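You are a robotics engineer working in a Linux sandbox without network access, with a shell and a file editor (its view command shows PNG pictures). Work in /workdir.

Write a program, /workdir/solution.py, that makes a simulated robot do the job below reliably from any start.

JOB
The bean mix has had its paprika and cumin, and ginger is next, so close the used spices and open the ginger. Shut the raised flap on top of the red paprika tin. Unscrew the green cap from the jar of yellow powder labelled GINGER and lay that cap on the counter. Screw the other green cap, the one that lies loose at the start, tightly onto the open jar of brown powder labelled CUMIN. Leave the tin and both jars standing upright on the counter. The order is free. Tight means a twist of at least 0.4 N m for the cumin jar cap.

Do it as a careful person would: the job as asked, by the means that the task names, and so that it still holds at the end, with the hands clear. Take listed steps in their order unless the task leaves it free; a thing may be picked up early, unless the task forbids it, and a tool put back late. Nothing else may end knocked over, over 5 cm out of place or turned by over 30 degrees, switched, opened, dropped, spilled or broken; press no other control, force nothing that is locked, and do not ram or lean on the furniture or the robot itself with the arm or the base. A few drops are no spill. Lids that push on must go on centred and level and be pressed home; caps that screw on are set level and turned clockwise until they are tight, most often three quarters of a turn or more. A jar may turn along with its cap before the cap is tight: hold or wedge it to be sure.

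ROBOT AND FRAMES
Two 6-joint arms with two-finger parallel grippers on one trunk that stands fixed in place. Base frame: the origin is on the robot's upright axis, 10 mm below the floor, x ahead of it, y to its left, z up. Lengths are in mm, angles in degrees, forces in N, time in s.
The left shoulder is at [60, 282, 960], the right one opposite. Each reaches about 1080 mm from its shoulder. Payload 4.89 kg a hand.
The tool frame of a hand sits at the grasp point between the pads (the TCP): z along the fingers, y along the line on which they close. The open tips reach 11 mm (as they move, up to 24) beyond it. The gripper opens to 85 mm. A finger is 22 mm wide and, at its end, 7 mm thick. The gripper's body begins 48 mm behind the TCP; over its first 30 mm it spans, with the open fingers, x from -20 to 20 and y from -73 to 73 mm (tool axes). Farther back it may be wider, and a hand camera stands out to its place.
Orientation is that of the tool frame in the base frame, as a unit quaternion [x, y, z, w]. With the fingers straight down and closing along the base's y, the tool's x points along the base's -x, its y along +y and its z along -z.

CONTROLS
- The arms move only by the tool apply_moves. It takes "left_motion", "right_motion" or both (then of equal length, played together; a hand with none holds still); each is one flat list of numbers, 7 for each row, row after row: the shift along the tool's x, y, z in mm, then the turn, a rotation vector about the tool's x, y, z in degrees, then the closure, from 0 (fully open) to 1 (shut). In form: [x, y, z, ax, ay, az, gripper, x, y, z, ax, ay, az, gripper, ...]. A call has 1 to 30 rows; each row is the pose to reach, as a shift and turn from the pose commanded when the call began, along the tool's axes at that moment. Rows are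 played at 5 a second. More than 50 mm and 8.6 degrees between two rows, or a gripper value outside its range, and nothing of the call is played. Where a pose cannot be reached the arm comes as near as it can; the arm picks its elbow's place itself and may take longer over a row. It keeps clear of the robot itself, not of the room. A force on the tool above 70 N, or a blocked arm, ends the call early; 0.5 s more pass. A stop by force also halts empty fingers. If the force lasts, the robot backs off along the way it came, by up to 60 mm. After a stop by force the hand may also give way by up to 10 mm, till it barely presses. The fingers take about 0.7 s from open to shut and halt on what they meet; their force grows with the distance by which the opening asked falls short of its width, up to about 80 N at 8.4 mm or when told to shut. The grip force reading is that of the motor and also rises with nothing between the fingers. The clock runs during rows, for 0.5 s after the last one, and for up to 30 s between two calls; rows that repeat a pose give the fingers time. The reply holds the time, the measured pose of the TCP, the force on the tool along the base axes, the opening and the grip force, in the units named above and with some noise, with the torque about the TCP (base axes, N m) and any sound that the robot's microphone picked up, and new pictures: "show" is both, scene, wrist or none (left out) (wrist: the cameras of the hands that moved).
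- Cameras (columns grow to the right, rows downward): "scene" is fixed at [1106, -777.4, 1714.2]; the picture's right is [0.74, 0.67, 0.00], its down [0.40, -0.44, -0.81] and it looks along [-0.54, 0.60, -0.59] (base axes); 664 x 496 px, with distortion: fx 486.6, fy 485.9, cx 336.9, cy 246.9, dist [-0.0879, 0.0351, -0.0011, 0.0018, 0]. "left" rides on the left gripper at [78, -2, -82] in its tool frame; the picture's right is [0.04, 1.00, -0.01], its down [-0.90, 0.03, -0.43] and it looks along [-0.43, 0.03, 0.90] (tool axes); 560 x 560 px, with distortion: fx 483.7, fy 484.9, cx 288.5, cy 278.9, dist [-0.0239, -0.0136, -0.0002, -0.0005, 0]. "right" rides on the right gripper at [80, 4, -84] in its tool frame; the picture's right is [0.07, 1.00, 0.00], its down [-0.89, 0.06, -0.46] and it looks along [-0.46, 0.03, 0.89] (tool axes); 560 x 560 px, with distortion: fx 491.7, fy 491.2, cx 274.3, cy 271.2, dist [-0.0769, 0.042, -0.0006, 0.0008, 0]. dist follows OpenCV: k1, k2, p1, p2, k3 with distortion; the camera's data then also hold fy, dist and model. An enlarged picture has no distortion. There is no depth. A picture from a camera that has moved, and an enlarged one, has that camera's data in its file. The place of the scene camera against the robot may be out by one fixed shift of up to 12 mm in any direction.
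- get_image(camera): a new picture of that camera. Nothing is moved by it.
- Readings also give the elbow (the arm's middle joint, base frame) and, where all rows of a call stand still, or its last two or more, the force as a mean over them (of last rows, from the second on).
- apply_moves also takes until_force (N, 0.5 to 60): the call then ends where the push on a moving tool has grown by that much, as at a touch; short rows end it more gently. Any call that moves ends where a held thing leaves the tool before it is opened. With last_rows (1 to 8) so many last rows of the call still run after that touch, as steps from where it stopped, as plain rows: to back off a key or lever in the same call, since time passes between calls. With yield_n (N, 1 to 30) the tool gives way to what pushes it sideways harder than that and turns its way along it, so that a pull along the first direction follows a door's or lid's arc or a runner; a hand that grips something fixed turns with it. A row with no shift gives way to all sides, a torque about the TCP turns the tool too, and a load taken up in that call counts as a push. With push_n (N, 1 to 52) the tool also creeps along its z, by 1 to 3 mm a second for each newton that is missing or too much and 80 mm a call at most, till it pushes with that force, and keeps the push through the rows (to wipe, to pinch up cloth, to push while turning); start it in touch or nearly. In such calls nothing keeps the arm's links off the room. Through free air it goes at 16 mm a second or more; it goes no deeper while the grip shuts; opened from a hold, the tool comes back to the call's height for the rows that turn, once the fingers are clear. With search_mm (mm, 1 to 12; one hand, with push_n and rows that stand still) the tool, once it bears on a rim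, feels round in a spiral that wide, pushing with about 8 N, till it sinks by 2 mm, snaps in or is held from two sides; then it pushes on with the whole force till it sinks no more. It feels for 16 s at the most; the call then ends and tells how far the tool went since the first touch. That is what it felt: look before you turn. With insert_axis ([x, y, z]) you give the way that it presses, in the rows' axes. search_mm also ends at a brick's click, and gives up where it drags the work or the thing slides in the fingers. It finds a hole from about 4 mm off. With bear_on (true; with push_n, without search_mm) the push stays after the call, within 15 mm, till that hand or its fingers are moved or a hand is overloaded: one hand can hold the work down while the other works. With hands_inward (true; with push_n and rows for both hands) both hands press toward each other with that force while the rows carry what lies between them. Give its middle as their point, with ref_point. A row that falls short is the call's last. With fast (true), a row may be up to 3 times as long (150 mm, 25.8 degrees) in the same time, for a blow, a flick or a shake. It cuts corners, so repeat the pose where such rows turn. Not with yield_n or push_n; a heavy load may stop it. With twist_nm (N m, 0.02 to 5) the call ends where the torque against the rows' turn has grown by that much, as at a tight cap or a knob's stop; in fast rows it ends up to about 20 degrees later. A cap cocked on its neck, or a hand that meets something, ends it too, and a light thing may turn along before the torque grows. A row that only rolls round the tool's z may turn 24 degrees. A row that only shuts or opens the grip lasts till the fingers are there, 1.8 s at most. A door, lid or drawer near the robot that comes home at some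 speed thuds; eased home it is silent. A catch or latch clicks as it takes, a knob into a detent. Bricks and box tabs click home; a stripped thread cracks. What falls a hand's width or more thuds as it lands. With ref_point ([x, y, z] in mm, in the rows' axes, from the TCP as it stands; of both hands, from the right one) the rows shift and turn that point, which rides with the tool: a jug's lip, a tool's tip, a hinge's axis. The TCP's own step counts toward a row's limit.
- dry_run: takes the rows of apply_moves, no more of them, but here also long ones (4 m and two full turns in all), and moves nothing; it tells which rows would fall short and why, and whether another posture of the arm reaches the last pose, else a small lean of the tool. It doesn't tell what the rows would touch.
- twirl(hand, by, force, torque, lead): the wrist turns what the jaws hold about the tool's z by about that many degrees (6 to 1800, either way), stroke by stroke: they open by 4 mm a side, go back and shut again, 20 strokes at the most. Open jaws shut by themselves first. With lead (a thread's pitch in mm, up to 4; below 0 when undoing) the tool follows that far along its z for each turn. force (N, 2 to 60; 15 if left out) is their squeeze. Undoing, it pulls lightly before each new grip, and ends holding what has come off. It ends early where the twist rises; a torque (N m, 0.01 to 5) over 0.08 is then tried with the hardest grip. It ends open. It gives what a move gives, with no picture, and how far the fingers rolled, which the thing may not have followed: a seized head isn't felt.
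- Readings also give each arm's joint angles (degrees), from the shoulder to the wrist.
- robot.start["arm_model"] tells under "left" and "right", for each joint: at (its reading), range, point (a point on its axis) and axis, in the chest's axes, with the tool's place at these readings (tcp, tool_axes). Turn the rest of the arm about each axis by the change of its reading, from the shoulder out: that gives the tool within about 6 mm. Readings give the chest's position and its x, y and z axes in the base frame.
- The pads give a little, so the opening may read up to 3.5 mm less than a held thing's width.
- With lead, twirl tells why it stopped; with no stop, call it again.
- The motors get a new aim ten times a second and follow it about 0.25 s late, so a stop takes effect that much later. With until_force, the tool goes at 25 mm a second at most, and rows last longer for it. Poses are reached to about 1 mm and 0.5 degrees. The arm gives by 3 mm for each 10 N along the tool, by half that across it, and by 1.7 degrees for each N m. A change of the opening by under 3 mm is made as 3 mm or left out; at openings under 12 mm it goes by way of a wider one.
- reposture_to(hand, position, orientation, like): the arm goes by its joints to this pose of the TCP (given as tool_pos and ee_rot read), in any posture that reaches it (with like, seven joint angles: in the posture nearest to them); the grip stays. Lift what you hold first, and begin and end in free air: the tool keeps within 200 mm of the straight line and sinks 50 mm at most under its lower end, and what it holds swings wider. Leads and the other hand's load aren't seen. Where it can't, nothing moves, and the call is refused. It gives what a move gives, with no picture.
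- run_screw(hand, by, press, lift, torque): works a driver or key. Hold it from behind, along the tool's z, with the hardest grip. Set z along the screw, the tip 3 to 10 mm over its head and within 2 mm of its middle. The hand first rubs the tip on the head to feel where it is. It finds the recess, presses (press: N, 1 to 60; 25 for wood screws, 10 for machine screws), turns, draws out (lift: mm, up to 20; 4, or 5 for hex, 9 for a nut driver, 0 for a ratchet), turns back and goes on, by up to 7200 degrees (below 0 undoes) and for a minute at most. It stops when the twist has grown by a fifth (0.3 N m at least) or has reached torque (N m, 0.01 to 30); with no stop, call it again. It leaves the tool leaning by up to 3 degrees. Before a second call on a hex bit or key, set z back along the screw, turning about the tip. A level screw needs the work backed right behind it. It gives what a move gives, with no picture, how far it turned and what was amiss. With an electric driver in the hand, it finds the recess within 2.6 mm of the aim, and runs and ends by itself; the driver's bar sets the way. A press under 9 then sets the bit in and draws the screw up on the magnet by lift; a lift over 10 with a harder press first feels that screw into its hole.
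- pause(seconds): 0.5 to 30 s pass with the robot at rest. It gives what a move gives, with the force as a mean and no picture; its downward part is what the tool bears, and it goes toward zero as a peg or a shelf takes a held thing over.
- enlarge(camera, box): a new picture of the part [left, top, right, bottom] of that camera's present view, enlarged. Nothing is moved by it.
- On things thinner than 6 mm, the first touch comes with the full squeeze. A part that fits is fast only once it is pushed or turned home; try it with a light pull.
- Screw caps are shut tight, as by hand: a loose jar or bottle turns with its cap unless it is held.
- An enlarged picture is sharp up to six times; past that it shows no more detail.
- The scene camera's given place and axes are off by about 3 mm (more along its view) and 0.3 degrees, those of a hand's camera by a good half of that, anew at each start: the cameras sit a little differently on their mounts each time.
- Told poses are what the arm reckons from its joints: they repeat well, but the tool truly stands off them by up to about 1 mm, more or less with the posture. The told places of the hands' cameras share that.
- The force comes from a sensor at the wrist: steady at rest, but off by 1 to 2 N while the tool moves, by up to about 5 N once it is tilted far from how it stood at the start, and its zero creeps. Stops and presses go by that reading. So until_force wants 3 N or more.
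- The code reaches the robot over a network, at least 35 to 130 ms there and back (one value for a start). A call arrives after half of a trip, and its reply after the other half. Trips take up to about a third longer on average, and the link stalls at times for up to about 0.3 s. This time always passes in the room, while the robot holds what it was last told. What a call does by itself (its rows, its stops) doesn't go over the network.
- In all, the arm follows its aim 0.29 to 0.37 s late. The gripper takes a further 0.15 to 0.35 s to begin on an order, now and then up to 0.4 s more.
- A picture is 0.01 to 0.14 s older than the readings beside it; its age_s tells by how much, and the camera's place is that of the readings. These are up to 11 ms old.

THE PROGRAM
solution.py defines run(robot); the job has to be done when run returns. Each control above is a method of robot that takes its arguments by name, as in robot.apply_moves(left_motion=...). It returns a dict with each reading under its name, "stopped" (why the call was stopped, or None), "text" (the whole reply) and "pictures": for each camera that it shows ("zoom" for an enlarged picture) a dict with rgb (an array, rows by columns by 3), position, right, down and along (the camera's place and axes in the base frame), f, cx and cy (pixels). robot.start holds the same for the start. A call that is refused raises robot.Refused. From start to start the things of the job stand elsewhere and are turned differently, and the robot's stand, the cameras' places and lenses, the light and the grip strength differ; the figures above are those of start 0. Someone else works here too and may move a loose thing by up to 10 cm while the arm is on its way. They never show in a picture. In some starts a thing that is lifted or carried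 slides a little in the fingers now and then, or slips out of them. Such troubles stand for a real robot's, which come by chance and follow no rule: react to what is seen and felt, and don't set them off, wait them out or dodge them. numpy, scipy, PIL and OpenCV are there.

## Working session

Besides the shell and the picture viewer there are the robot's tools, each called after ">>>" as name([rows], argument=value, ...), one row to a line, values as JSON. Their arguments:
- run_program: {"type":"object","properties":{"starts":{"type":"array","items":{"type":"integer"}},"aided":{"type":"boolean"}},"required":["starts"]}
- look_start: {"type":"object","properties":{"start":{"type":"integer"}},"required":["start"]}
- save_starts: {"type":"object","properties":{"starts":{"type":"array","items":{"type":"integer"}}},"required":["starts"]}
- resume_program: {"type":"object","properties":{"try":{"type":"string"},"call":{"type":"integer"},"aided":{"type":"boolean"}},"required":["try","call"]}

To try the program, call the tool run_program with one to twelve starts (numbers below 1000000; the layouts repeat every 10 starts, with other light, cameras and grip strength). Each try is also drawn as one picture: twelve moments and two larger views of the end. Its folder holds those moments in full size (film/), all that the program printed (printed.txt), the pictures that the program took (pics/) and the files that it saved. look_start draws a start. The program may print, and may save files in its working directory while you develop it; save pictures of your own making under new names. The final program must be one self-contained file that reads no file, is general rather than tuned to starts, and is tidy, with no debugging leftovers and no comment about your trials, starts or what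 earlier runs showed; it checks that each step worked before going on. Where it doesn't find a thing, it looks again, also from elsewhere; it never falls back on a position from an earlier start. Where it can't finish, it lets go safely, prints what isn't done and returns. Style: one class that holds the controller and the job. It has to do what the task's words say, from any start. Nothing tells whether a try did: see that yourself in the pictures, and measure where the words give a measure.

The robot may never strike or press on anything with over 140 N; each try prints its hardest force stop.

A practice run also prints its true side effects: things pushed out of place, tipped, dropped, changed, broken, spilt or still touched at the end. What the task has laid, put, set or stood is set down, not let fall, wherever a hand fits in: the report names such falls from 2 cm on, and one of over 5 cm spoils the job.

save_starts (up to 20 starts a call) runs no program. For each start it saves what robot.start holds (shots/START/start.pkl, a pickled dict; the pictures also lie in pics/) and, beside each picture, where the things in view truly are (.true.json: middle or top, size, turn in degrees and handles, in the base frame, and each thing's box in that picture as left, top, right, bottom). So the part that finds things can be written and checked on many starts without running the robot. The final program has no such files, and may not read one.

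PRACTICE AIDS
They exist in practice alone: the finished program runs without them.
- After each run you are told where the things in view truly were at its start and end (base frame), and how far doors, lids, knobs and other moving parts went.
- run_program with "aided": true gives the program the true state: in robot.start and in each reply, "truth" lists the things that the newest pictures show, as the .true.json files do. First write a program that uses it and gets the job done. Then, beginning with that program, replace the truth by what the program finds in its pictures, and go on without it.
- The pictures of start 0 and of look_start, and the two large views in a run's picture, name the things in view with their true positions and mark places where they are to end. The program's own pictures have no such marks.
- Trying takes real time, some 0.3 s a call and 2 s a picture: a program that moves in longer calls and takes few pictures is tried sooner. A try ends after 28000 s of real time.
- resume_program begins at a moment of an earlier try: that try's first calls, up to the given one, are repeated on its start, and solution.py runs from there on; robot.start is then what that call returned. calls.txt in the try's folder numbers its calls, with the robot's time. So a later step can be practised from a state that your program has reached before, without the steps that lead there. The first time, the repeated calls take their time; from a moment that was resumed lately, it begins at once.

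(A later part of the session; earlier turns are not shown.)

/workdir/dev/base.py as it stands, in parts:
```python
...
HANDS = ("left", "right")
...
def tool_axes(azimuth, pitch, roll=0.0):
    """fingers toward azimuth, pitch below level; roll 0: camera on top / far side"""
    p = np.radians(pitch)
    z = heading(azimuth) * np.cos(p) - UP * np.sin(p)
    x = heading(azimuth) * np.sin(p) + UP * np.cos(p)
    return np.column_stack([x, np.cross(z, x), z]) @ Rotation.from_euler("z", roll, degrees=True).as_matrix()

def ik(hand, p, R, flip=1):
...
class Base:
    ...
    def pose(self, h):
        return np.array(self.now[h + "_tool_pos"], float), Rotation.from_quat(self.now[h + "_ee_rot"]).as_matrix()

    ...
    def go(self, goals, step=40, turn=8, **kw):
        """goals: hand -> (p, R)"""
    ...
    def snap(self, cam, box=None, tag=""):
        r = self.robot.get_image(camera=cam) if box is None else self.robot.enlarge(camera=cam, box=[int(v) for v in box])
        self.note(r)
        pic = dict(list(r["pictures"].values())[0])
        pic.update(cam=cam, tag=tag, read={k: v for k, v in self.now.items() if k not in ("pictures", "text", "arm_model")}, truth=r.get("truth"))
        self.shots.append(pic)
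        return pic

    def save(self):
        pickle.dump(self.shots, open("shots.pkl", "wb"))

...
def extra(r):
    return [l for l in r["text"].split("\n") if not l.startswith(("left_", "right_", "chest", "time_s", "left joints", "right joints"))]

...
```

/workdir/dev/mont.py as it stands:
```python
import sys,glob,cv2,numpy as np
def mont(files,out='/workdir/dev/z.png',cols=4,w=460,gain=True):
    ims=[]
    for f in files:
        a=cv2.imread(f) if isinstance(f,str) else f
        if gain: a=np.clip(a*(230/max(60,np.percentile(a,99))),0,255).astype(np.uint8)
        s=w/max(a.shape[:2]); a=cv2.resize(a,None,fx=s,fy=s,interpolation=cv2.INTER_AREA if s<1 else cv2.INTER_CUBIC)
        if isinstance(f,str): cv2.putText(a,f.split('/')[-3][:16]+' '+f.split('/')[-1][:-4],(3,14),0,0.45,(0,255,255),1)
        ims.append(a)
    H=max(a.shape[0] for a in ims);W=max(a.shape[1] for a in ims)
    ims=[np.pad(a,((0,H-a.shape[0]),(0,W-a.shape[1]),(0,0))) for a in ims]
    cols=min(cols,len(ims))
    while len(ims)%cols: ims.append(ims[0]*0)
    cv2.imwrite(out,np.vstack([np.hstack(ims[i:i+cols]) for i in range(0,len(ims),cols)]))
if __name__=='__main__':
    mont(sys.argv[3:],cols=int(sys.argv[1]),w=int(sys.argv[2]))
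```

>>> run_program(starts=[4], aided=true)

```text
start 4: the program ran to its end; ended at 105 s after 87 calls; force stops 0; side effects: none; picture: runs/004_start4/film.png
truly, at the start (base frame, mm): paprika tin sift flap middle [857.0, -271.0, 1010.0], turned to 102.5 degrees (shut 0.0, open 105.0); ginger jar middle [897.0, -87.0, 960.0], turned -91.0 degrees; cumin jar middle [807.0, 99.0, 960.0], turned 4.0 degrees; cumin jar cap middle [875.0, 147.0, 917.0], turned -97.0 degrees; tumbler middle [874.0, 320.0, 955.0], turned 106.0 degrees; ginger jar cap middle [897.0, -87.0, 1006.0], turned -91.0 degrees
truly, at the end (base frame, mm): paprika tin sift flap middle [853.0, -253.0, 996.0], turned to -0.0 degrees (shut 0.0, open 105.0); ginger jar middle [897.0, -87.0, 960.0], turned -91.0 degrees; cumin jar middle [807.0, -12.0, 960.0], turned 2.0 degrees; cumin jar cap middle [807.0, -12.0, 1006.0], turned 138.0 degrees; ginger jar cap middle [897.0, -87.0, 1006.0], turned -91.0 degrees; paprika tin middle [857.0, -271.0, 952.0], turned -79.0 degrees; paprika tin pour flap middle [861.0, -289.0, 996.0], turned to -0.0 degrees (shut 0.0, open 105.0); top drawer middle [978.0, -139.0, 787.0], slid to 0.0 (shut 0.0, open 475.0); tumbler middle [1062.0, 30.0, 955.0], turned 44.0 degrees; tumbler middle [874.0, 320.0, 955.0], turned 106.0 degrees; garlic grinder middle [901.0, -415.0, 970.0], turned -152.0 degrees; garlic grinder collar middle [901.0, -415.0, 1015.0], turned to 0.0 degrees (shut 0.0, open 360.0); second drawer middle [978.0, -139.0, 644.0], slid to 0.0 (shut 0.0, open 475.0)
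truly, parts that move: paprika tin sift flap turns from 0 (shut) to 105 (open) degrees: 102.5 at the start, 0 to 102.5 on the way, -0 at the end; paprika tin pour flap turns from 0 (shut) to 105 (open) degrees: -0 at the start, -0 to -0 on the way, -0 at the end; garlic grinder collar turns from 0 (shut) to 360 (open) degrees: 0 at the start, 0 to 0 on the way, 0 at the end; top drawer slides from 0 (shut) to 475 (open) mm: 0 at the start, 0 to 0 on the way, 0 at the end; second drawer slides from 0 (shut) to 475 (open) mm: 0 at the start, 0 to 0 on the way, 0 at the end; pantry cupboard drawer slides from 0 (shut) to 475 (open) mm: 0 at the start, 0 to 0 on the way, 0 at the end
5, 98.2, 1031.2] F [0.0, 0.5, 0.8] T [-0.06, 0.0, 0.0] w 45.9 49.6 q6 -41.4 None []
turn l 68.2 [807.6, 98.2, 1031.2] F [-0.1, 0.2, 0.4] T [-0.04, 0.01, 0.01] w 45.9 50.0 q6 -81.5 None []
turn l 69.7 [807.2, 98.6, 1030.6] F [1.7, -0.9, 0.4] T [-0.06, -0.04, 0.0] w 45.9 49.4 q6 -121.3 None []
turn l 71.1 [807.2, 98.2, 1029.9] F [1.4, -0.3, 0.1] T [-0.04, 0.01, 0.01] w 45.9 49.7 q6 -161.3 None []
{'name': 'cumin jar cap', 'centre': [807.0, 98.0, 1015.0], 'size': [46.0, 46.0, 16.0], 'yaw': 55.0, 'tilt': 0, 'foot_top_z': [1007.0, 1023.0]} {'name': 'cumin jar', 'centre': [808.0, 98.0, 960.0], 'size': [46.0, 46.0, 101.0], 'yaw': 3.0, 'tilt': 0, 'foot_top_z': [909.0, 1010.0]}
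turn l 80.3 [807.3, 98.4, 1029.6] F [1.5, 2.1, 0.6] T [0.0, -0.08, 0.03] w 45.9 51.3 q6 118.6 None []
turn l 81.9 [807.4, 98.9, 1029.2] F [2.4, 2.0, -0.1] T [0.0, -0.11, 0.05] w 45.9 50.1 q6 78.7 None []
turn l 83.4 [807.9, 98.6, 1028.7] F [4.8, 1.0, 0.4] T [0.02, -0.07, 0.04] w 45.9 50.4 q6 38.6 None []
turn l 84.8 [807.9, 98.2, 1028.4] F [3.3, -0.7, 0.1] T [0.02, -0.09, 0.05] w 45.9 50.4 q6 -1.6 None []
turn l 86.3 [807.7, 97.6, 1027.8] F [2.4, -1.6, 0.2] T [-0.05, -0.25, 0.04] w 45.9 50.2 q6 -41.4 None []
turn l 88.0 [807.2, 97.5, 1027.2] F [1.4, -1.6, 0.3] T [-0.09, -0.17, 0.04] w 45.9 50.5 q6 -81.6 None []
turn l 89.5 [807.0, 95.6, 1027.0] F [-1.6, -0.7, 0.4] T [-0.09, -0.02, -0.21] w 45.9 50.6 q6 -113.9 stopped in row 4 (left hand): the torque grew by the amount asked; the commanded pose is now the measured one ['stopped in row 4 (left hand): the torque grew by the amount asked; the commanded pose is now the measured one']
{'name': 'cumin jar cap', 'centre': [808.0, 98.0, 1006.0], 'size': [46.0, 46.0, 16.0], 'yaw': 137.0, 'tilt': 0, 'foot_top_z': [998.0, 1014.0]} {'name': 'cumin jar', 'centre': [808.0, 97.0, 960.0], 'size': [46.0, 46.0, 101.0], 'yaw': 0.0, 'tilt': 0, 'foot_top_z': [909.0, 1010.0]}
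more l 90.9 [806.8, 96.1, 1027.0] F [-1.2, -0.1, 0.3] T [-0.09, -0.03, 0.2] w 45.9 50.4 q6 -115.1 None []
more l 92.2 [806.8, 96.1, 1027.0] F [-1.4, -0.8, 0.2] T [-0.2, 0.04, 0.56] w 45.9 50.9 q6 -116.4 None []
more l 93.5 [807.3, 96.5, 1026.9] F [-1.8, -1.7, 0.6] T [-0.06, -0.05, 1.07] w 45.9 50.5 q6 -117.6 None []
{'name': 'cumin jar cap', 'centre': [808.0, 98.0, 1006.0], 'size': [46.0, 46.0, 16.0], 'yaw': 134.0, 'tilt': 1, 'foot_top_z': [998.0, 1014.0]} {'name': 'cumin jar', 'centre': [808.0, 97.0, 960.0], 'size': [46.0, 46.0, 101.0], 'yaw': -2.0, 'tilt': 1, 'foot_top_z': [909.0, 1010.0]}
```

```bash
cd /workdir; head -46 runs/004_start4/printed.txt | cut -c1-330; ls runs/004_start4/pics/*.png | xargs -n1 basename | tr '\n' ' '; python3 dev/mont.py 4 400 $(ls runs/004_start4/pics/*.png | sed -n '4p;5p;9p;19p;20p;21p;22p;23p;24p;25p;26p;29p')
```

```text
flap {'name': 'paprika tin sift flap', 'centre': [857.0, -271.0, 1010.0], 'handles': [[858.0, -273.0, 1023.0]], 'moves': 'turns', 'axis': [0.98, 0.21, 0.0], 'pivot': [856.0, -267.0, 996.0], 'now': 102.5, 'shut_open': [0.0, 105.0]} [-0.21  0.98  0.  ]
over r 5.8 [860.4, -288.7, 1082.3] F [-0.1, 0.3, 0.0] T [-0.03, -0.01, 0.01] w 0.0 39.7 q6 -12.4 None []
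behind r 6.9 [860.8, -289.2, 1042.0] F [-0.5, 0.6, 0.3] T [-0.08, -0.08, 0.0] w 0.0 40.2 q6 -12.6 None []
arc105 r 8.5 [859.3, -279.9, 1042.0] F [-0.7, 0.0, 0.1] T [0.0, -0.09, -0.01] w 0.0 39.8 q6 -11.3 None []
102.2 [856.0, -267.0, 996.0]
arc90 r 9.9 [857.2, -274.1, 1042.2] F [0.0, -0.3, 0.2] T [0.0, 0.02, -0.01] w 0.0 39.4 q6 -11.3 None []
99.7 [855.0, -263.0, 996.0]
arc70 r 11.2 [856.1, -266.7, 1042.1] F [0.2, -0.5, 2.9] T [0.02, 0.02, 0.0] w 0.0 40.2 q6 -10.9 None []
91.7 [855.0, -259.0, 996.0]
arc50 r 12.7 [854.4, -259.7, 1034.3] F [-0.1, 0.3, 0.4] T [-0.06, 0.02, 0.0] w 0.0 39.8 q6 -9.9 None []
43.9 [856.0, -267.0, 996.0]
arc35 r 13.9 [854.4, -259.1, 1031.1] F [0.0, -0.1, 0.0] T [0.0, 0.0, -0.01] w 0.0 39.9 q6 -9.9 None []
41.4 [856.0, -267.0, 996.0]
arc22 r 15.1 [853.9, -257.5, 1027.0] F [0.0, 0.4, 0.4] T [-0.06, -0.02, 0.01] w 0.0 40.1 q6 -10.2 None []
26.7 [856.0, -267.0, 996.0]
press r 16.2 [854.0, -257.4, 1024.5] F [-0.3, 0.3, 0.4] T [-0.04, -0.05, -0.01] w 0.0 40.2 q6 -10.2 None []
19.4 [856.0, -267.0, 996.0]
press r 17.4 [853.8, -257.4, 1022.9] F [-0.1, 0.3, 0.5] T [-0.03, -0.03, 0.03] w 0.0 39.5 q6 -10.2 None []
12.7 [856.0, -267.0, 996.0]
press r 18.5 [853.9, -257.6, 1021.3] F [0.1, 0.2, 0.2] T [-0.04, 0.01, 0.01] w 0.0 40.0 q6 -10.2 None ['heard: click']
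0.0 [856.0, -267.0, 996.0]
press r 19.7 [853.8, -257.5, 1019.7] F [-0.1, -0.1, 2.2] T [0.0, -0.01, 0.02] w 0.0 40.9 q6 -10.2 None []
-0.0 [856.0, -267.0, 996.0]
press r 20.9 [853.7, -257.5, 1019.6] F [0.2, -0.1, 6.2] T [-0.02, -0.01, 0.02] w 0.0 41.2 q6 -10.2 None []
-0.0 [856.0, -267.0, 996.0]
press r 22.0 [853.7, -257.5, 1019.5] F [-0.3, 0.0, 9.6] T [-0.04, 0.01, 0.03] w 0.0 40.7 q6 -10.1 None []
-0.0 [856.0, -267.0, 996.0]
press r 23.2 [853.6, -257.5, 1019.5] F [-0.6, -0.3, 11.2] T [-0.01, 0.0, 0.02] w 0.0 40.2 q6 -10.1 None []
-0.0 [856.0, -267.0, 996.0]
-0.0
at r 35.9 [802.3, 96.5, 959.3] F [1.8, 0.2, 0.8] T [0.01, 0.28, 0.13] w 85.1 0.0 q6 -0.9 None []
hold r 38.7 [802.5, 96.7, 959.5] F [2.2, 0.6, 1.5] T [-0.04, 0.34, 0.12] w 44.5 49.3 q6 -0.9 None []
atcap l 47.3 [874.3, 146.8, 934.2] F [0.0, 0.1, 0.5] T [0.0, 0.0, 0.0] w 62.4 0.1 q6 44.3 None []
grip l 49.6 [874.3, 146.8, 933.8] F [-0.2, 0.6, 0.4] T [-0.07, -0.01, -0.01] w 45.9 50.4 q6 44.3 None []
above l 55.7 [807.0, 98.7, 1042.7] F [0.2, 0.6, 0.5] T [-0.08, 0.01, 0.0] w 45.9 50.2 q6 158.6 None []
touch l 59.3 [807.2, 98.4, 1033.2] F [-0.1, 0.5, 1.3] T [-0.03, 0.0, -0.01] w 45.9 50.0 q6 158.4 stopped in row 13 (left hand): the force on the tool changed by as much as was asked; the commanded pose now lies on the row's line, as far along as the tool got ["stopped in row 13 (left hand): the force on the tool changed by as mu
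{'name': 'cumin jar cap', 'centre': [807.0, 99.0, 1018.0], 'size': [46.0, 46.0, 16.0], 'yaw': 14.0, 'tilt': 0, 'foot_top_z': [1010.0, 1026.0]}
turn l 60.8 [807.1, 98.3, 1033.2] F [0.0, 0.6, 0.6] T [-0.08, 0.0, 0.02] w 45.9 49.2 q6 118.5 None []
turn l 62.3 [807.1, 98.3, 1031.8] F [0.2, 0.0, 0.7] T [-0.07, 0.01, 0.01] w 45.9 49.5 q6 78.4 None []
turn l 63.8 [807.2, 98.4, 1032.2] F [-0.1, -0.1, 0.4] T [0.02, -0.01, 0.01] w 45.9 49.9 q6 38.7 None []
turn l 65.2 [807.3, 98.4, 1032.0] F [-0.1, 0.4, 0.5] T [-0.05, 0.01, 0.0] w 45.9 50.0 q6 -1.4 None []
turn l 66.7 [807.5, 98.2, 1031.2] F [0.0, 0.5, 0.8] T [-0.06, 0.0, 0.0] w 45.9 49.6 q6 -41.4 None []
turn l 68.2 [807.6, 98.2, 1031.2] F [-0.1, 0.2, 0.4] T [-0.04, 0.01, 0.01] w 45.9 50.0 q6 -81.5 None []
turn l 69.7 [807.2, 98.6, 1030.6] F [1.7, -0.9, 0.4] T [-0.06, -0.04, 0.0] w 45.9 49.4 q6 -121.3 None []
turn l 71.1 [807.2, 98.2, 1029.9] F [1.4, -0.3, 0.1] T [-0.04, 0.01, 0.01] w 45.9 49.7 q6 -161.3 None []
{'name': 'cumin jar cap', 'centre': [807.0, 98.0, 1015.0], 'size': [46.0, 46.0, 16.0], 'yaw': 55.0, 'tilt': 0, 'foot_top_z': [1007.0, 1023.0]} {'name': 'cumin jar', 'centre': [808.0, 98.0, 960.0], 'size': [46.0, 46.0, 101.0], 'yaw': 3.0, 'tilt': 0, 'foot_top_z': [909.0, 1010.0]}
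000_left.png 000_right.png 000_scene.png 004_right.png 006_right.png 008_right.png 010_right.png 013_right.png 015_right.png 017_right.png 019_right.png 021_right.png 024_right.png 026_right.png 028_right.png 030_right.png 033_right.png 035_right.png 037_right.png 044_right.png 047_right.png 051_left.png 056_left.png 061_right.png 062_left.png 065_right.png 076_right.png 090_right.png 095_right.png 
```

View /workdir/dev/z.png

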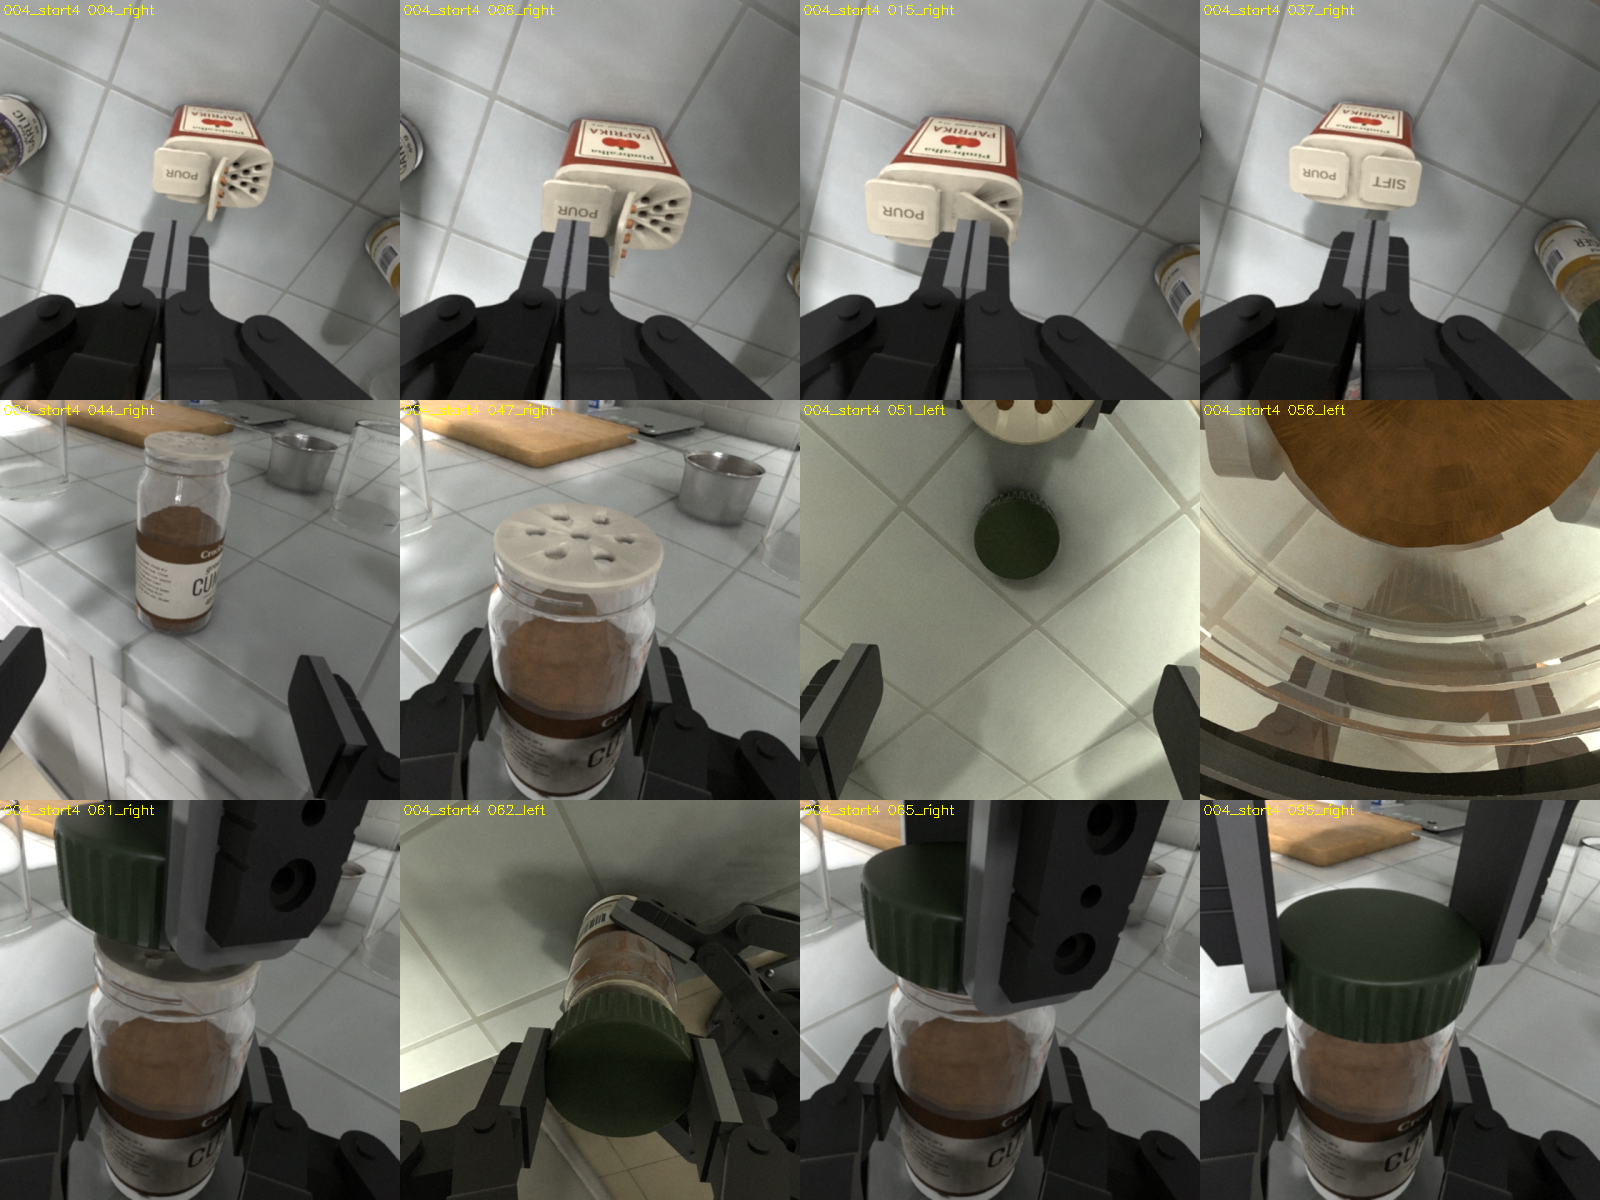

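```bash
cd /workdir
python3 - <<'EOF'
import sys; sys.path.insert(0,'dev')
from base import *
np.set_printoptions(precision=0,suppress=True)
for P,az,p in (([670,400,1265],160,90),([670,240,1265],180,90),([650,80,1265],180,90),([830,310,1265],-35,64),([800,100,1265],-45,64),([780,100,1265],-45,64)):
    print(P,ik('left',P,tool_axes(az,p)))
EOF
cat > dev/e4.py <<'EOF'

def run(robot):
    b = Base(robot)
    M = np.array([1, -1, 1.0])
    F = [([670, 400, 1265], 205, 90), ([670, 240, 1265], 185, 90), ([650, 80, 1265], 180, 90)]
    T = [([780, 100, 1265], -45, 62), ([830, 310, 1265], -35, 64)]
    b.go({h: ([*b.pose(h)[0][:2], 1265], b.pose(h)[1]) for h in HANDS})
    for l, r in ((F[0], F[2]), (F[1], F[1]), (F[2], F[0]), (T[0], T[1]), (T[1], T[0])):
        res = b.go({"left": (np.array(l[0]), tool_axes(l[1], l[2])), "right": (r[0] * M, tool_axes(-r[1], r[2]))})
        print(extra(res))
        for h in HANDS: b.snap(h, None, "survey")
    pickle.dump(b.truth, open("truth.pkl", "wb"))
    b.save()
EOF
cat dev/base.py dev/e4.py > solution.py
```

```text
[670, 400, 1265] [-11.  18.   0.  51.  69.  90. -31.]
[670, 240, 1265] [ 4. 22.  0. 45. 67. 90.  4.]
[650, 80, 1265] [19. 31.  0. 30. 62. 90. 19.]
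[830, 310, 1265] [ -7.  28.   0.  44.  93.  73. 141.]
[800, 100, 1265] [  9.  33.   0.  37.  92.  75. 147.]
[780, 100, 1265] [ 10.  30.   0.  43.  95.  75. 147.]
```

>>> run_program(starts=[0,1,2,3,4,5,6,7,8,9], aided=true)

```text
start 0: the program ran to its end; ended at 18 s after 16 calls; force stops 0; side effects: none; picture: runs/005_start0/film.png
truly, at the start (base frame, mm): paprika tin sift flap middle [861.0, -205.0, 1010.0], turned to 101.7 degrees (shut 0.0, open 105.0); ginger jar middle [749.0, 74.0, 960.0], turned -167.0 degrees; cumin jar middle [902.0, 216.0, 960.0], turned 154.0 degrees; ginger jar cap middle [749.0, 74.0, 1006.0], turned -167.0 degrees; cumin jar cap middle [802.0, 234.0, 917.0], turned -89.0 degrees
truly, at the end (base frame, mm): paprika tin sift flap middle [861.0, -205.0, 1010.0], turned to 101.7 degrees (shut 0.0, open 105.0); ginger jar middle [749.0, 74.0, 960.0], turned -167.0 degrees; cumin jar middle [902.0, 216.0, 960.0], turned 154.0 degrees; paprika tin pour flap middle [848.0, -220.0, 996.0], turned to -0.0 degrees (shut 0.0, open 105.0); ginger jar cap middle [749.0, 74.0, 1006.0], turned -167.0 degrees; paprika tin middle [860.0, -206.0, 952.0], turned -130.0 degrees; cumin jar cap middle [802.0, 234.0, 917.0], turned -89.0 degrees; measuring cup middle [1052.0, 343.0, 935.0], turned 26.0 degrees; garlic grinder collar middle [1076.0, -266.0, 1015.0], turned to -0.0 degrees (shut 0.0, open 360.0)
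truly, parts that move: paprika tin sift flap turns from 0 (shut) to 105 (open) degrees: 101.7 at the start, 101.7 to 101.7 on the way, 101.7 at the end; paprika tin pour flap turns from 0 (shut) to 105 (open) degrees: -0 at the start, -0 to -0 on the way, -0 at the end; garlic grinder collar turns from 0 (shut) to 360 (open) degrees: -0 at the start, -0 to -0 on the way, -0 at the end
[]
[]
[]
[]
[]

start 1: the program ran to its end; ended at 17 s after 16 calls; force stops 0; side effects: none; picture: runs/005_start1/film.png
truly, at the start (base frame, mm): paprika tin sift flap middle [857.0, -268.0, 996.0], turned to 91.6 degrees (shut 0.0, open 105.0); ginger jar middle [852.0, -110.0, 945.0], turned 2.0 degrees; cumin jar middle [809.0, 20.0, 945.0], turned -175.0 degrees; paprika tin pour flap middle [875.0, -281.0, 981.0], turned to -0.0 degrees (shut 0.0, open 105.0); cumin jar cap middle [842.0, 165.0, 902.0], turned -92.0 degrees; paprika tin middle [860.0, -270.0, 937.0], turned -36.0 degrees; ginger jar cap middle [852.0, -110.0, 991.0], turned 2.0 degrees
truly, at the end (base frame, mm): paprika tin sift flap middle [857.0, -268.0, 996.0], turned to 91.6 degrees (shut 0.0, open 105.0); ginger jar middle [852.0, -110.0, 945.0], turned 2.0 degrees; cumin jar middle [809.0, 20.0, 945.0], turned -175.0 degrees; lid middle [996.0, -183.0, 1176.0], turned -19.0 degrees; ginger jar cap middle [852.0, -110.0, 991.0], turned 2.0 degrees; olive oil bottle middle [996.0, -183.0, 1038.0], turned -19.0 degrees; paprika tin pour flap middle [875.0, -281.0, 981.0], turned to -0.0 degrees (shut 0.0, open 105.0); paprika tin middle [860.0, -270.0, 937.0], turned -36.0 degrees; cumin jar cap middle [842.0, 165.0, 902.0], turned -92.0 degrees; measuring cup middle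 [1090.0, 283.0, 920.0], turned 19.0 degrees
truly, parts that move: paprika tin sift flap turns from 0 (shut) to 105 (open) degrees: 91.6 at the start, 91.6 to 91.6 on the way, 91.6 at the end; paprika tin pour flap turns from 0 (shut) to 105 (open) degrees: -0 at the start, -0 to -0 on the way, -0 at the end; garlic grinder collar turns from 0 (shut) to 360 (open) degrees: -0 at the start, -0 to -0 on the way, -0 at the end
[]
[]
[]
[]
[]

start 2: the program ran to its end; ended at 18 s after 16 calls; force stops 0; side effects: none; picture: runs/005_start2/film.png
truly, at the start (base frame, mm): paprika tin sift flap middle [840.0, -279.0, 1004.0], turned to 83.8 degrees (shut 0.0, open 105.0); ginger jar middle [727.0, -74.0, 953.0], turned -94.0 degrees; cumin jar middle [869.0, -30.0, 953.0], turned 59.0 degrees; ginger jar cap middle [727.0, -74.0, 999.0], turned -94.0 degrees; paprika tin pour flap middle [859.0, -294.0, 990.0], turned to -0.0 degrees (shut 0.0, open 105.0); paprika tin middle [844.0, -282.0, 945.0], turned -39.0 degrees; cumin jar cap middle [823.0, 152.0, 911.0], turned -94.0 degrees
truly, at the end (base frame, mm): paprika tin sift flap middle [840.0, -279.0, 1004.0], turned to 83.8 degrees (shut 0.0, open 105.0); ginger jar middle [727.0, -74.0, 953.0], turned -94.0 degrees; cumin jar middle [869.0, -30.0, 953.0], turned 59.0 degrees; ginger jar cap middle [727.0, -74.0, 999.0], turned -94.0 degrees; paprika tin pour flap middle [859.0, -294.0, 990.0], turned to -0.0 degrees (shut 0.0, open 105.0); paprika tin middle [844.0, -282.0, 945.0], turned -39.0 degrees; cumin jar cap middle [823.0, 152.0, 911.0], turned -94.0 degrees; measuring cup middle [1085.0, 220.0, 929.0], turned 49.0 degrees
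truly, parts that move: paprika tin sift flap turns from 0 (shut) to 105 (open) degrees: 83.8 at the start, 83.8 to 83.8 on the way, 83.8 at the end; paprika tin pour flap turns from 0 (shut) to 105 (open) degrees: -0 at the start, -0 to -0 on the way, -0 at the end; garlic grinder collar turns from 0 (shut) to 360 (open) degrees: -0 at the start, -0 to -0 on the way, -0 at the end
[]
[]
[]
[]
[]

start 3: the program ran to its end; ended at 14 s after 16 calls; force stops 0; side effects: none; picture: runs/005_start3/film.png
truly, at the start (base frame, mm): paprika tin sift flap middle [881.0, -290.0, 996.0], turned to 98.6 degrees (shut 0.0, open 105.0); ginger jar middle [867.0, -121.0, 945.0], turned -48.0 degrees; cumin jar middle [781.0, -52.0, 945.0], turned 74.0 degrees; cumin jar cap middle [870.0, 149.0, 903.0], turned -93.0 degrees; paprika tin pour flap middle [870.0, -307.0, 981.0], turned to -0.0 degrees (shut 0.0, open 105.0)
truly, at the end (base frame, mm): paprika tin sift flap middle [881.0, -290.0, 996.0], turned to 98.6 degrees (shut 0.0, open 105.0); ginger jar middle [867.0, -121.0, 945.0], turned -48.0 degrees; cumin jar middle [781.0, -52.0, 945.0], turned 74.0 degrees; ginger jar cap middle [867.0, -121.0, 991.0], turned -48.0 degrees; paprika tin pour flap middle [870.0, -307.0, 981.0], turned to -0.0 degrees (shut 0.0, open 105.0); paprika tin middle [880.0, -291.0, 937.0], turned -124.0 degrees; cumin jar cap middle [870.0, 149.0, 903.0], turned -93.0 degrees; garlic grinder collar middle [933.0, -398.0, 1000.0], turned to 0.0 degrees (shut 0.0, open 360.0)
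truly, parts that move: paprika tin sift flap turns from 0 (shut) to 105 (open) degrees: 98.6 at the start, 98.6 to 98.6 on the way, 98.6 at the end; paprika tin pour flap turns from 0 (shut) to 105 (open) degrees: -0 at the start, -0 to -0 on the way, -0 at the end; garlic grinder collar turns from 0 (shut) to 360 (open) degrees: 0 at the start, 0 to 0 on the way, 0 at the end
[]
[]
[]
[]
[]

start 4: the program ran to its end; ended at 15 s after 16 calls; force stops 0; side effects: none; picture: runs/005_start4/film.png
truly, at the start (base frame, mm): paprika tin sift flap middle [857.0, -271.0, 1010.0], turned to 102.5 degrees (shut 0.0, open 105.0); ginger jar middle [897.0, -87.0, 960.0], turned -91.0 degrees; cumin jar middle [807.0, 99.0, 960.0], turned 4.0 degrees; cumin jar cap middle [875.0, 147.0, 917.0], turned -97.0 degrees; tumbler middle [874.0, 320.0, 955.0], turned 106.0 degrees; ginger jar cap middle [897.0, -87.0, 1006.0], turned -91.0 degrees
truly, at the end (base frame, mm): paprika tin sift flap middle [857.0, -271.0, 1010.0], turned to 102.5 degrees (shut 0.0, open 105.0); ginger jar middle [897.0, -87.0, 960.0], turned -91.0 degrees; cumin jar middle [807.0, 99.0, 960.0], turned 4.0 degrees; ginger jar cap middle [897.0, -87.0, 1006.0], turned -91.0 degrees; tumbler middle [874.0, 320.0, 955.0], turned 106.0 degrees; paprika tin pour flap middle [861.0, -290.0, 996.0], turned to -0.0 degrees (shut 0.0, open 105.0); paprika tin middle [857.0, -271.0, 952.0], turned -78.0 degrees; cumin jar cap middle [875.0, 147.0, 917.0], turned -97.0 degrees; garlic grinder collar middle [901.0, -415.0, 1015.0], turned to 0.0 degrees (shut 0.0, open 360.0); garlic grinder middle [901.0, -415.0, 970.0], turned -152.0 degrees
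truly, parts that move: paprika tin sift flap turns from 0 (shut) to 105 (open) degrees: 102.5 at the start, 102.5 to 102.5 on the way, 102.5 at the end; paprika tin pour flap turns from 0 (shut) to 105 (open) degrees: -0 at the start, -0 to -0 on the way, -0 at the end; garlic grinder collar turns from 0 (shut) to 360 (open) degrees: 0 at the start, 0 to 0 on the way, 0 at the end
[]
[]
[]
[]
[]

start 5: the program ran to its end; ended at 17 s after 16 calls; force stops 0; side effects: none; picture: runs/005_start5/film.png
truly, at the start (base frame, mm): paprika tin sift flap middle [920.0, -138.0, 1002.0], turned to 70.0 degrees (shut 0.0, open 105.0); ginger jar middle [960.0, 11.0, 951.0], turned 11.0 degrees; cumin jar middle [939.0, 92.0, 951.0], turned 49.0 degrees
truly, at the end (base frame, mm): paprika tin sift flap middle [920.0, -138.0, 1002.0], turned to 70.0 degrees (shut 0.0, open 105.0); ginger jar middle [960.0, 11.0, 951.0], turned 11.0 degrees; cumin jar middle [939.0, 92.0, 951.0], turned 49.0 degrees; paprika tin pour flap middle [939.0, -157.0, 988.0], turned to -0.0 degrees (shut 0.0, open 105.0); ginger jar cap middle [960.0, 11.0, 997.0], turned 11.0 degrees; paprika tin middle [926.0, -144.0, 944.0], turned -46.0 degrees; cumin jar cap middle [828.0, 273.0, 909.0], turned -84.0 degrees; measuring cup middle [1099.0, 387.0, 927.0], turned 24.0 degrees
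truly, parts that move: paprika tin sift flap turns from 0 (shut) to 105 (open) degrees: 70 at the start, 70 to 70 on the way, 70 at the end; paprika tin pour flap turns from 0 (shut) to 105 (open) degrees: -0 at the start, -0 to -0 on the way, -0 at the end; garlic grinder collar turns from 0 (shut) to 360 (open) degrees: 0 at the start, 0 to 0 on the way, 0 at the end
[]
[]
[]
[]
[]

start 6: the program ran to its end; ended at 17 s after 16 calls; force stops 0; side effects: none; picture: runs/005_start6/film.png
truly, at the start (base frame, mm): paprika tin sift flap middle [924.0, -123.0, 994.0], turned to 96.3 degrees (shut 0.0, open 105.0); ginger jar middle [796.0, -29.0, 943.0], turned 79.0 degrees; cumin jar middle [914.0, 119.0, 943.0], turned -148.0 degrees; ginger jar cap middle [796.0, -29.0, 989.0], turned 79.0 degrees; cumin jar cap middle [845.0, 298.0, 901.0], turned -86.0 degrees
truly, at the end (base frame, mm): paprika tin sift flap middle [924.0, -123.0, 994.0], turned to 96.3 degrees (shut 0.0, open 105.0); ginger jar middle [796.0, -29.0, 943.0], turned 79.0 degrees; cumin jar middle [914.0, 119.0, 943.0], turned -148.0 degrees; ginger jar cap middle [796.0, -29.0, 989.0], turned 79.0 degrees; paprika tin pour flap middle [919.0, -143.0, 979.0], turned to -0.0 degrees (shut 0.0, open 105.0); fragrant rice box middle [987.0, 267.0, 978.0], turned 110.0 degrees; paprika tin middle [923.0, -125.0, 935.0], turned -104.0 degrees; cumin jar cap middle [845.0, 298.0, 901.0], turned -86.0 degrees; can of kidney beans middle [914.0, -244.0, 948.0], turned -54.0 degrees; garlic grinder middle [1017.0, -242.0, 954.0], turned -63.0 degrees; tumbler middle [1033.0, 16.0, 939.0], turned 65.0 degrees; measuring cup middle [1109.0, 386.0, 919.0], turned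 83.0 degrees
truly, parts that move: paprika tin sift flap turns from 0 (shut) to 105 (open) degrees: 96.3 at the start, 96.3 to 96.3 on the way, 96.3 at the end; paprika tin pour flap turns from 0 (shut) to 105 (open) degrees: -0 at the start, -0 to -0 on the way, -0 at the end; garlic grinder collar turns from 0 (shut) to 360 (open) degrees: -0 at the start, -0 to -0 on the way, -0 at the end
[]
[]
[]
[]
[]

start 7: the program ran to its end; ended at 17 s after 16 calls; force stops 0; side effects: none; picture: runs/005_start7/film.png
truly, at the start (base frame, mm): paprika tin sift flap middle [926.0, -239.0, 998.0], turned to 78.2 degrees (shut 0.0, open 105.0); ginger jar middle [865.0, -110.0, 948.0], turned 31.0 degrees; cumin jar middle [954.0, 136.0, 948.0], turned -7.0 degrees; ginger jar cap middle [865.0, -110.0, 994.0], turned 31.0 degrees
truly, at the end (base frame, mm): paprika tin sift flap middle [926.0, -239.0, 998.0], turned to 78.2 degrees (shut 0.0, open 105.0); ginger jar middle [865.0, -110.0, 948.0], turned 31.0 degrees; cumin jar middle [954.0, 136.0, 948.0], turned -7.0 degrees; ginger jar cap middle [865.0, -110.0, 994.0], turned 31.0 degrees; can of kidney beans middle [842.0, 41.0, 952.0], turned 50.0 degrees; paprika tin pour flap middle [946.0, -255.0, 984.0], turned to -0.0 degrees (shut 0.0, open 105.0); cumin jar cap middle [892.0, 192.0, 905.0], turned -90.0 degrees; paprika tin middle [931.0, -244.0, 940.0], turned -37.0 degrees; measuring cup middle [1078.0, 263.0, 923.0], turned 105.0 degrees; garlic grinder collar middle [1022.0, -368.0, 1003.0], turned to -0.0 degrees (shut 0.0, open 360.0)
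truly, parts that move: paprika tin sift flap turns from 0 (shut) to 105 (open) degrees: 78.2 at the start, 78.2 to 78.2 on the way, 78.2 at the end; paprika tin pour flap turns from 0 (shut) to 105 (open) degrees: -0 at the start, -0 to -0 on the way, -0 at the end; garlic grinder collar turns from 0 (shut) to 360 (open) degrees: -0 at the start, -0 to -0 on the way, -0 at the end
[]
[]
[]
[]
[]

start 8: the program ran to its end; ended at 17 s after 16 calls; force stops 0; side effects: none; picture: runs/005_start8/film.png
truly, at the start (base frame, mm): paprika tin sift flap middle [919.0, -234.0, 998.0], turned to 99.4 degrees (shut 0.0, open 105.0); ginger jar middle [843.0, -142.0, 947.0], turned -40.0 degrees; cumin jar middle [805.0, 111.0, 947.0], turned -154.0 degrees; lid middle [821.0, -427.0, 1178.0], turned -80.0 degrees; olive oil bottle middle [821.0, -427.0, 1040.0], turned -80.0 degrees; ginger jar cap middle [843.0, -142.0, 993.0], turned -40.0 degrees; paprika tin pour flap middle [928.0, -253.0, 983.0], turned to -0.0 degrees (shut 0.0, open 105.0)
truly, at the end (base frame, mm): paprika tin sift flap middle [919.0, -234.0, 998.0], turned to 99.4 degrees (shut 0.0, open 105.0); ginger jar middle [843.0, -142.0, 947.0], turned -40.0 degrees; cumin jar middle [805.0, 111.0, 947.0], turned -154.0 degrees; ginger jar cap middle [843.0, -142.0, 993.0], turned -40.0 degrees; can of kidney beans middle [915.0, 306.0, 951.0], turned 58.0 degrees; lid middle [821.0, -427.0, 1178.0], turned -80.0 degrees; paprika tin pour flap middle [928.0, -253.0, 983.0], turned to -0.0 degrees (shut 0.0, open 105.0); paprika tin middle [920.0, -236.0, 939.0], turned -64.0 degrees; cumin jar cap middle [876.0, 185.0, 904.0], turned -91.0 degrees; olive oil bottle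 middle [821.0, -427.0, 1040.0], turned -80.0 degrees; garlic grinder collar middle [1029.0, -356.0, 1002.0], turned to 0.0 degrees (shut 0.0, open 360.0)
truly, parts that move: paprika tin sift flap turns from 0 (shut) to 105 (open) degrees: 99.4 at the start, 99.4 to 99.4 on the way, 99.4 at the end; paprika tin pour flap turns from 0 (shut) to 105 (open) degrees: -0 at the start, -0 to -0 on the way, -0 at the end; garlic grinder collar turns from 0 (shut) to 360 (open) degrees: 0 at the start, 0 to 0 on the way, 0 at the end
['head pan, tilt: [-11.9, 38.7]']
['head pan, tilt: [-11.9, 38.7]']
['head pan, tilt: [-11.9, 38.7]']
['head pan, tilt: [-11.9, 38.7]']
['head pan, tilt: [-11.9, 38.7]']

start 9: the program ran to its end; ended at 19 s after 16 calls; force stops 0; side effects: none; picture: runs/005_start9/film.png
truly, at the start (base frame, mm): paprika tin sift flap middle [857.0, -269.0, 1002.0], turned to 72.3 degrees (shut 0.0, open 105.0); ginger jar middle [821.0, -165.0, 952.0], turned 124.0 degrees; cumin jar middle [899.0, -78.0, 952.0], turned 36.0 degrees; ginger jar cap middle [821.0, -165.0, 998.0], turned 124.0 degrees
truly, at the end (base frame, mm): paprika tin sift flap middle [857.0, -269.0, 1002.0], turned to 72.3 degrees (shut 0.0, open 105.0); ginger jar middle [821.0, -165.0, 952.0], turned 124.0 degrees; cumin jar middle [899.0, -78.0, 952.0], turned 36.0 degrees; ginger jar cap middle [821.0, -165.0, 998.0], turned 124.0 degrees; paprika tin pour flap middle [875.0, -289.0, 988.0], turned to -0.0 degrees (shut 0.0, open 105.0); paprika tin middle [862.0, -275.0, 944.0], turned -48.0 degrees; cumin jar cap middle [869.0, 151.0, 909.0], turned -94.0 degrees; dish soap middle [1030.0, -298.0, 1014.0], turned -119.0 degrees;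 measuring cup middle [1064.0, 226.0, 927.0], turned 78.0 degrees
truly, parts that move: paprika tin sift flap turns from 0 (shut) to 105 (open) degrees: 72.3 at the start, 72.3 to 72.3 on the way, 72.3 at the end; paprika tin pour flap turns from 0 (shut) to 105 (open) degrees: -0 at the start, -0 to -0 on the way, -0 at the end; garlic grinder collar turns from 0 (shut) to 360 (open) degrees: -0 at the start, -0 to -0 on the way, -0 at the end
[]
[]
[]
[]
[]
```

```bash
cd /workdir; python3 dev/mont.py 5 390 $(ls runs/005_start4/pics/*.png | tail -n +4) $(ls runs/005_start6/pics/*.png | tail -n +4)
```

```text
(no output)
```

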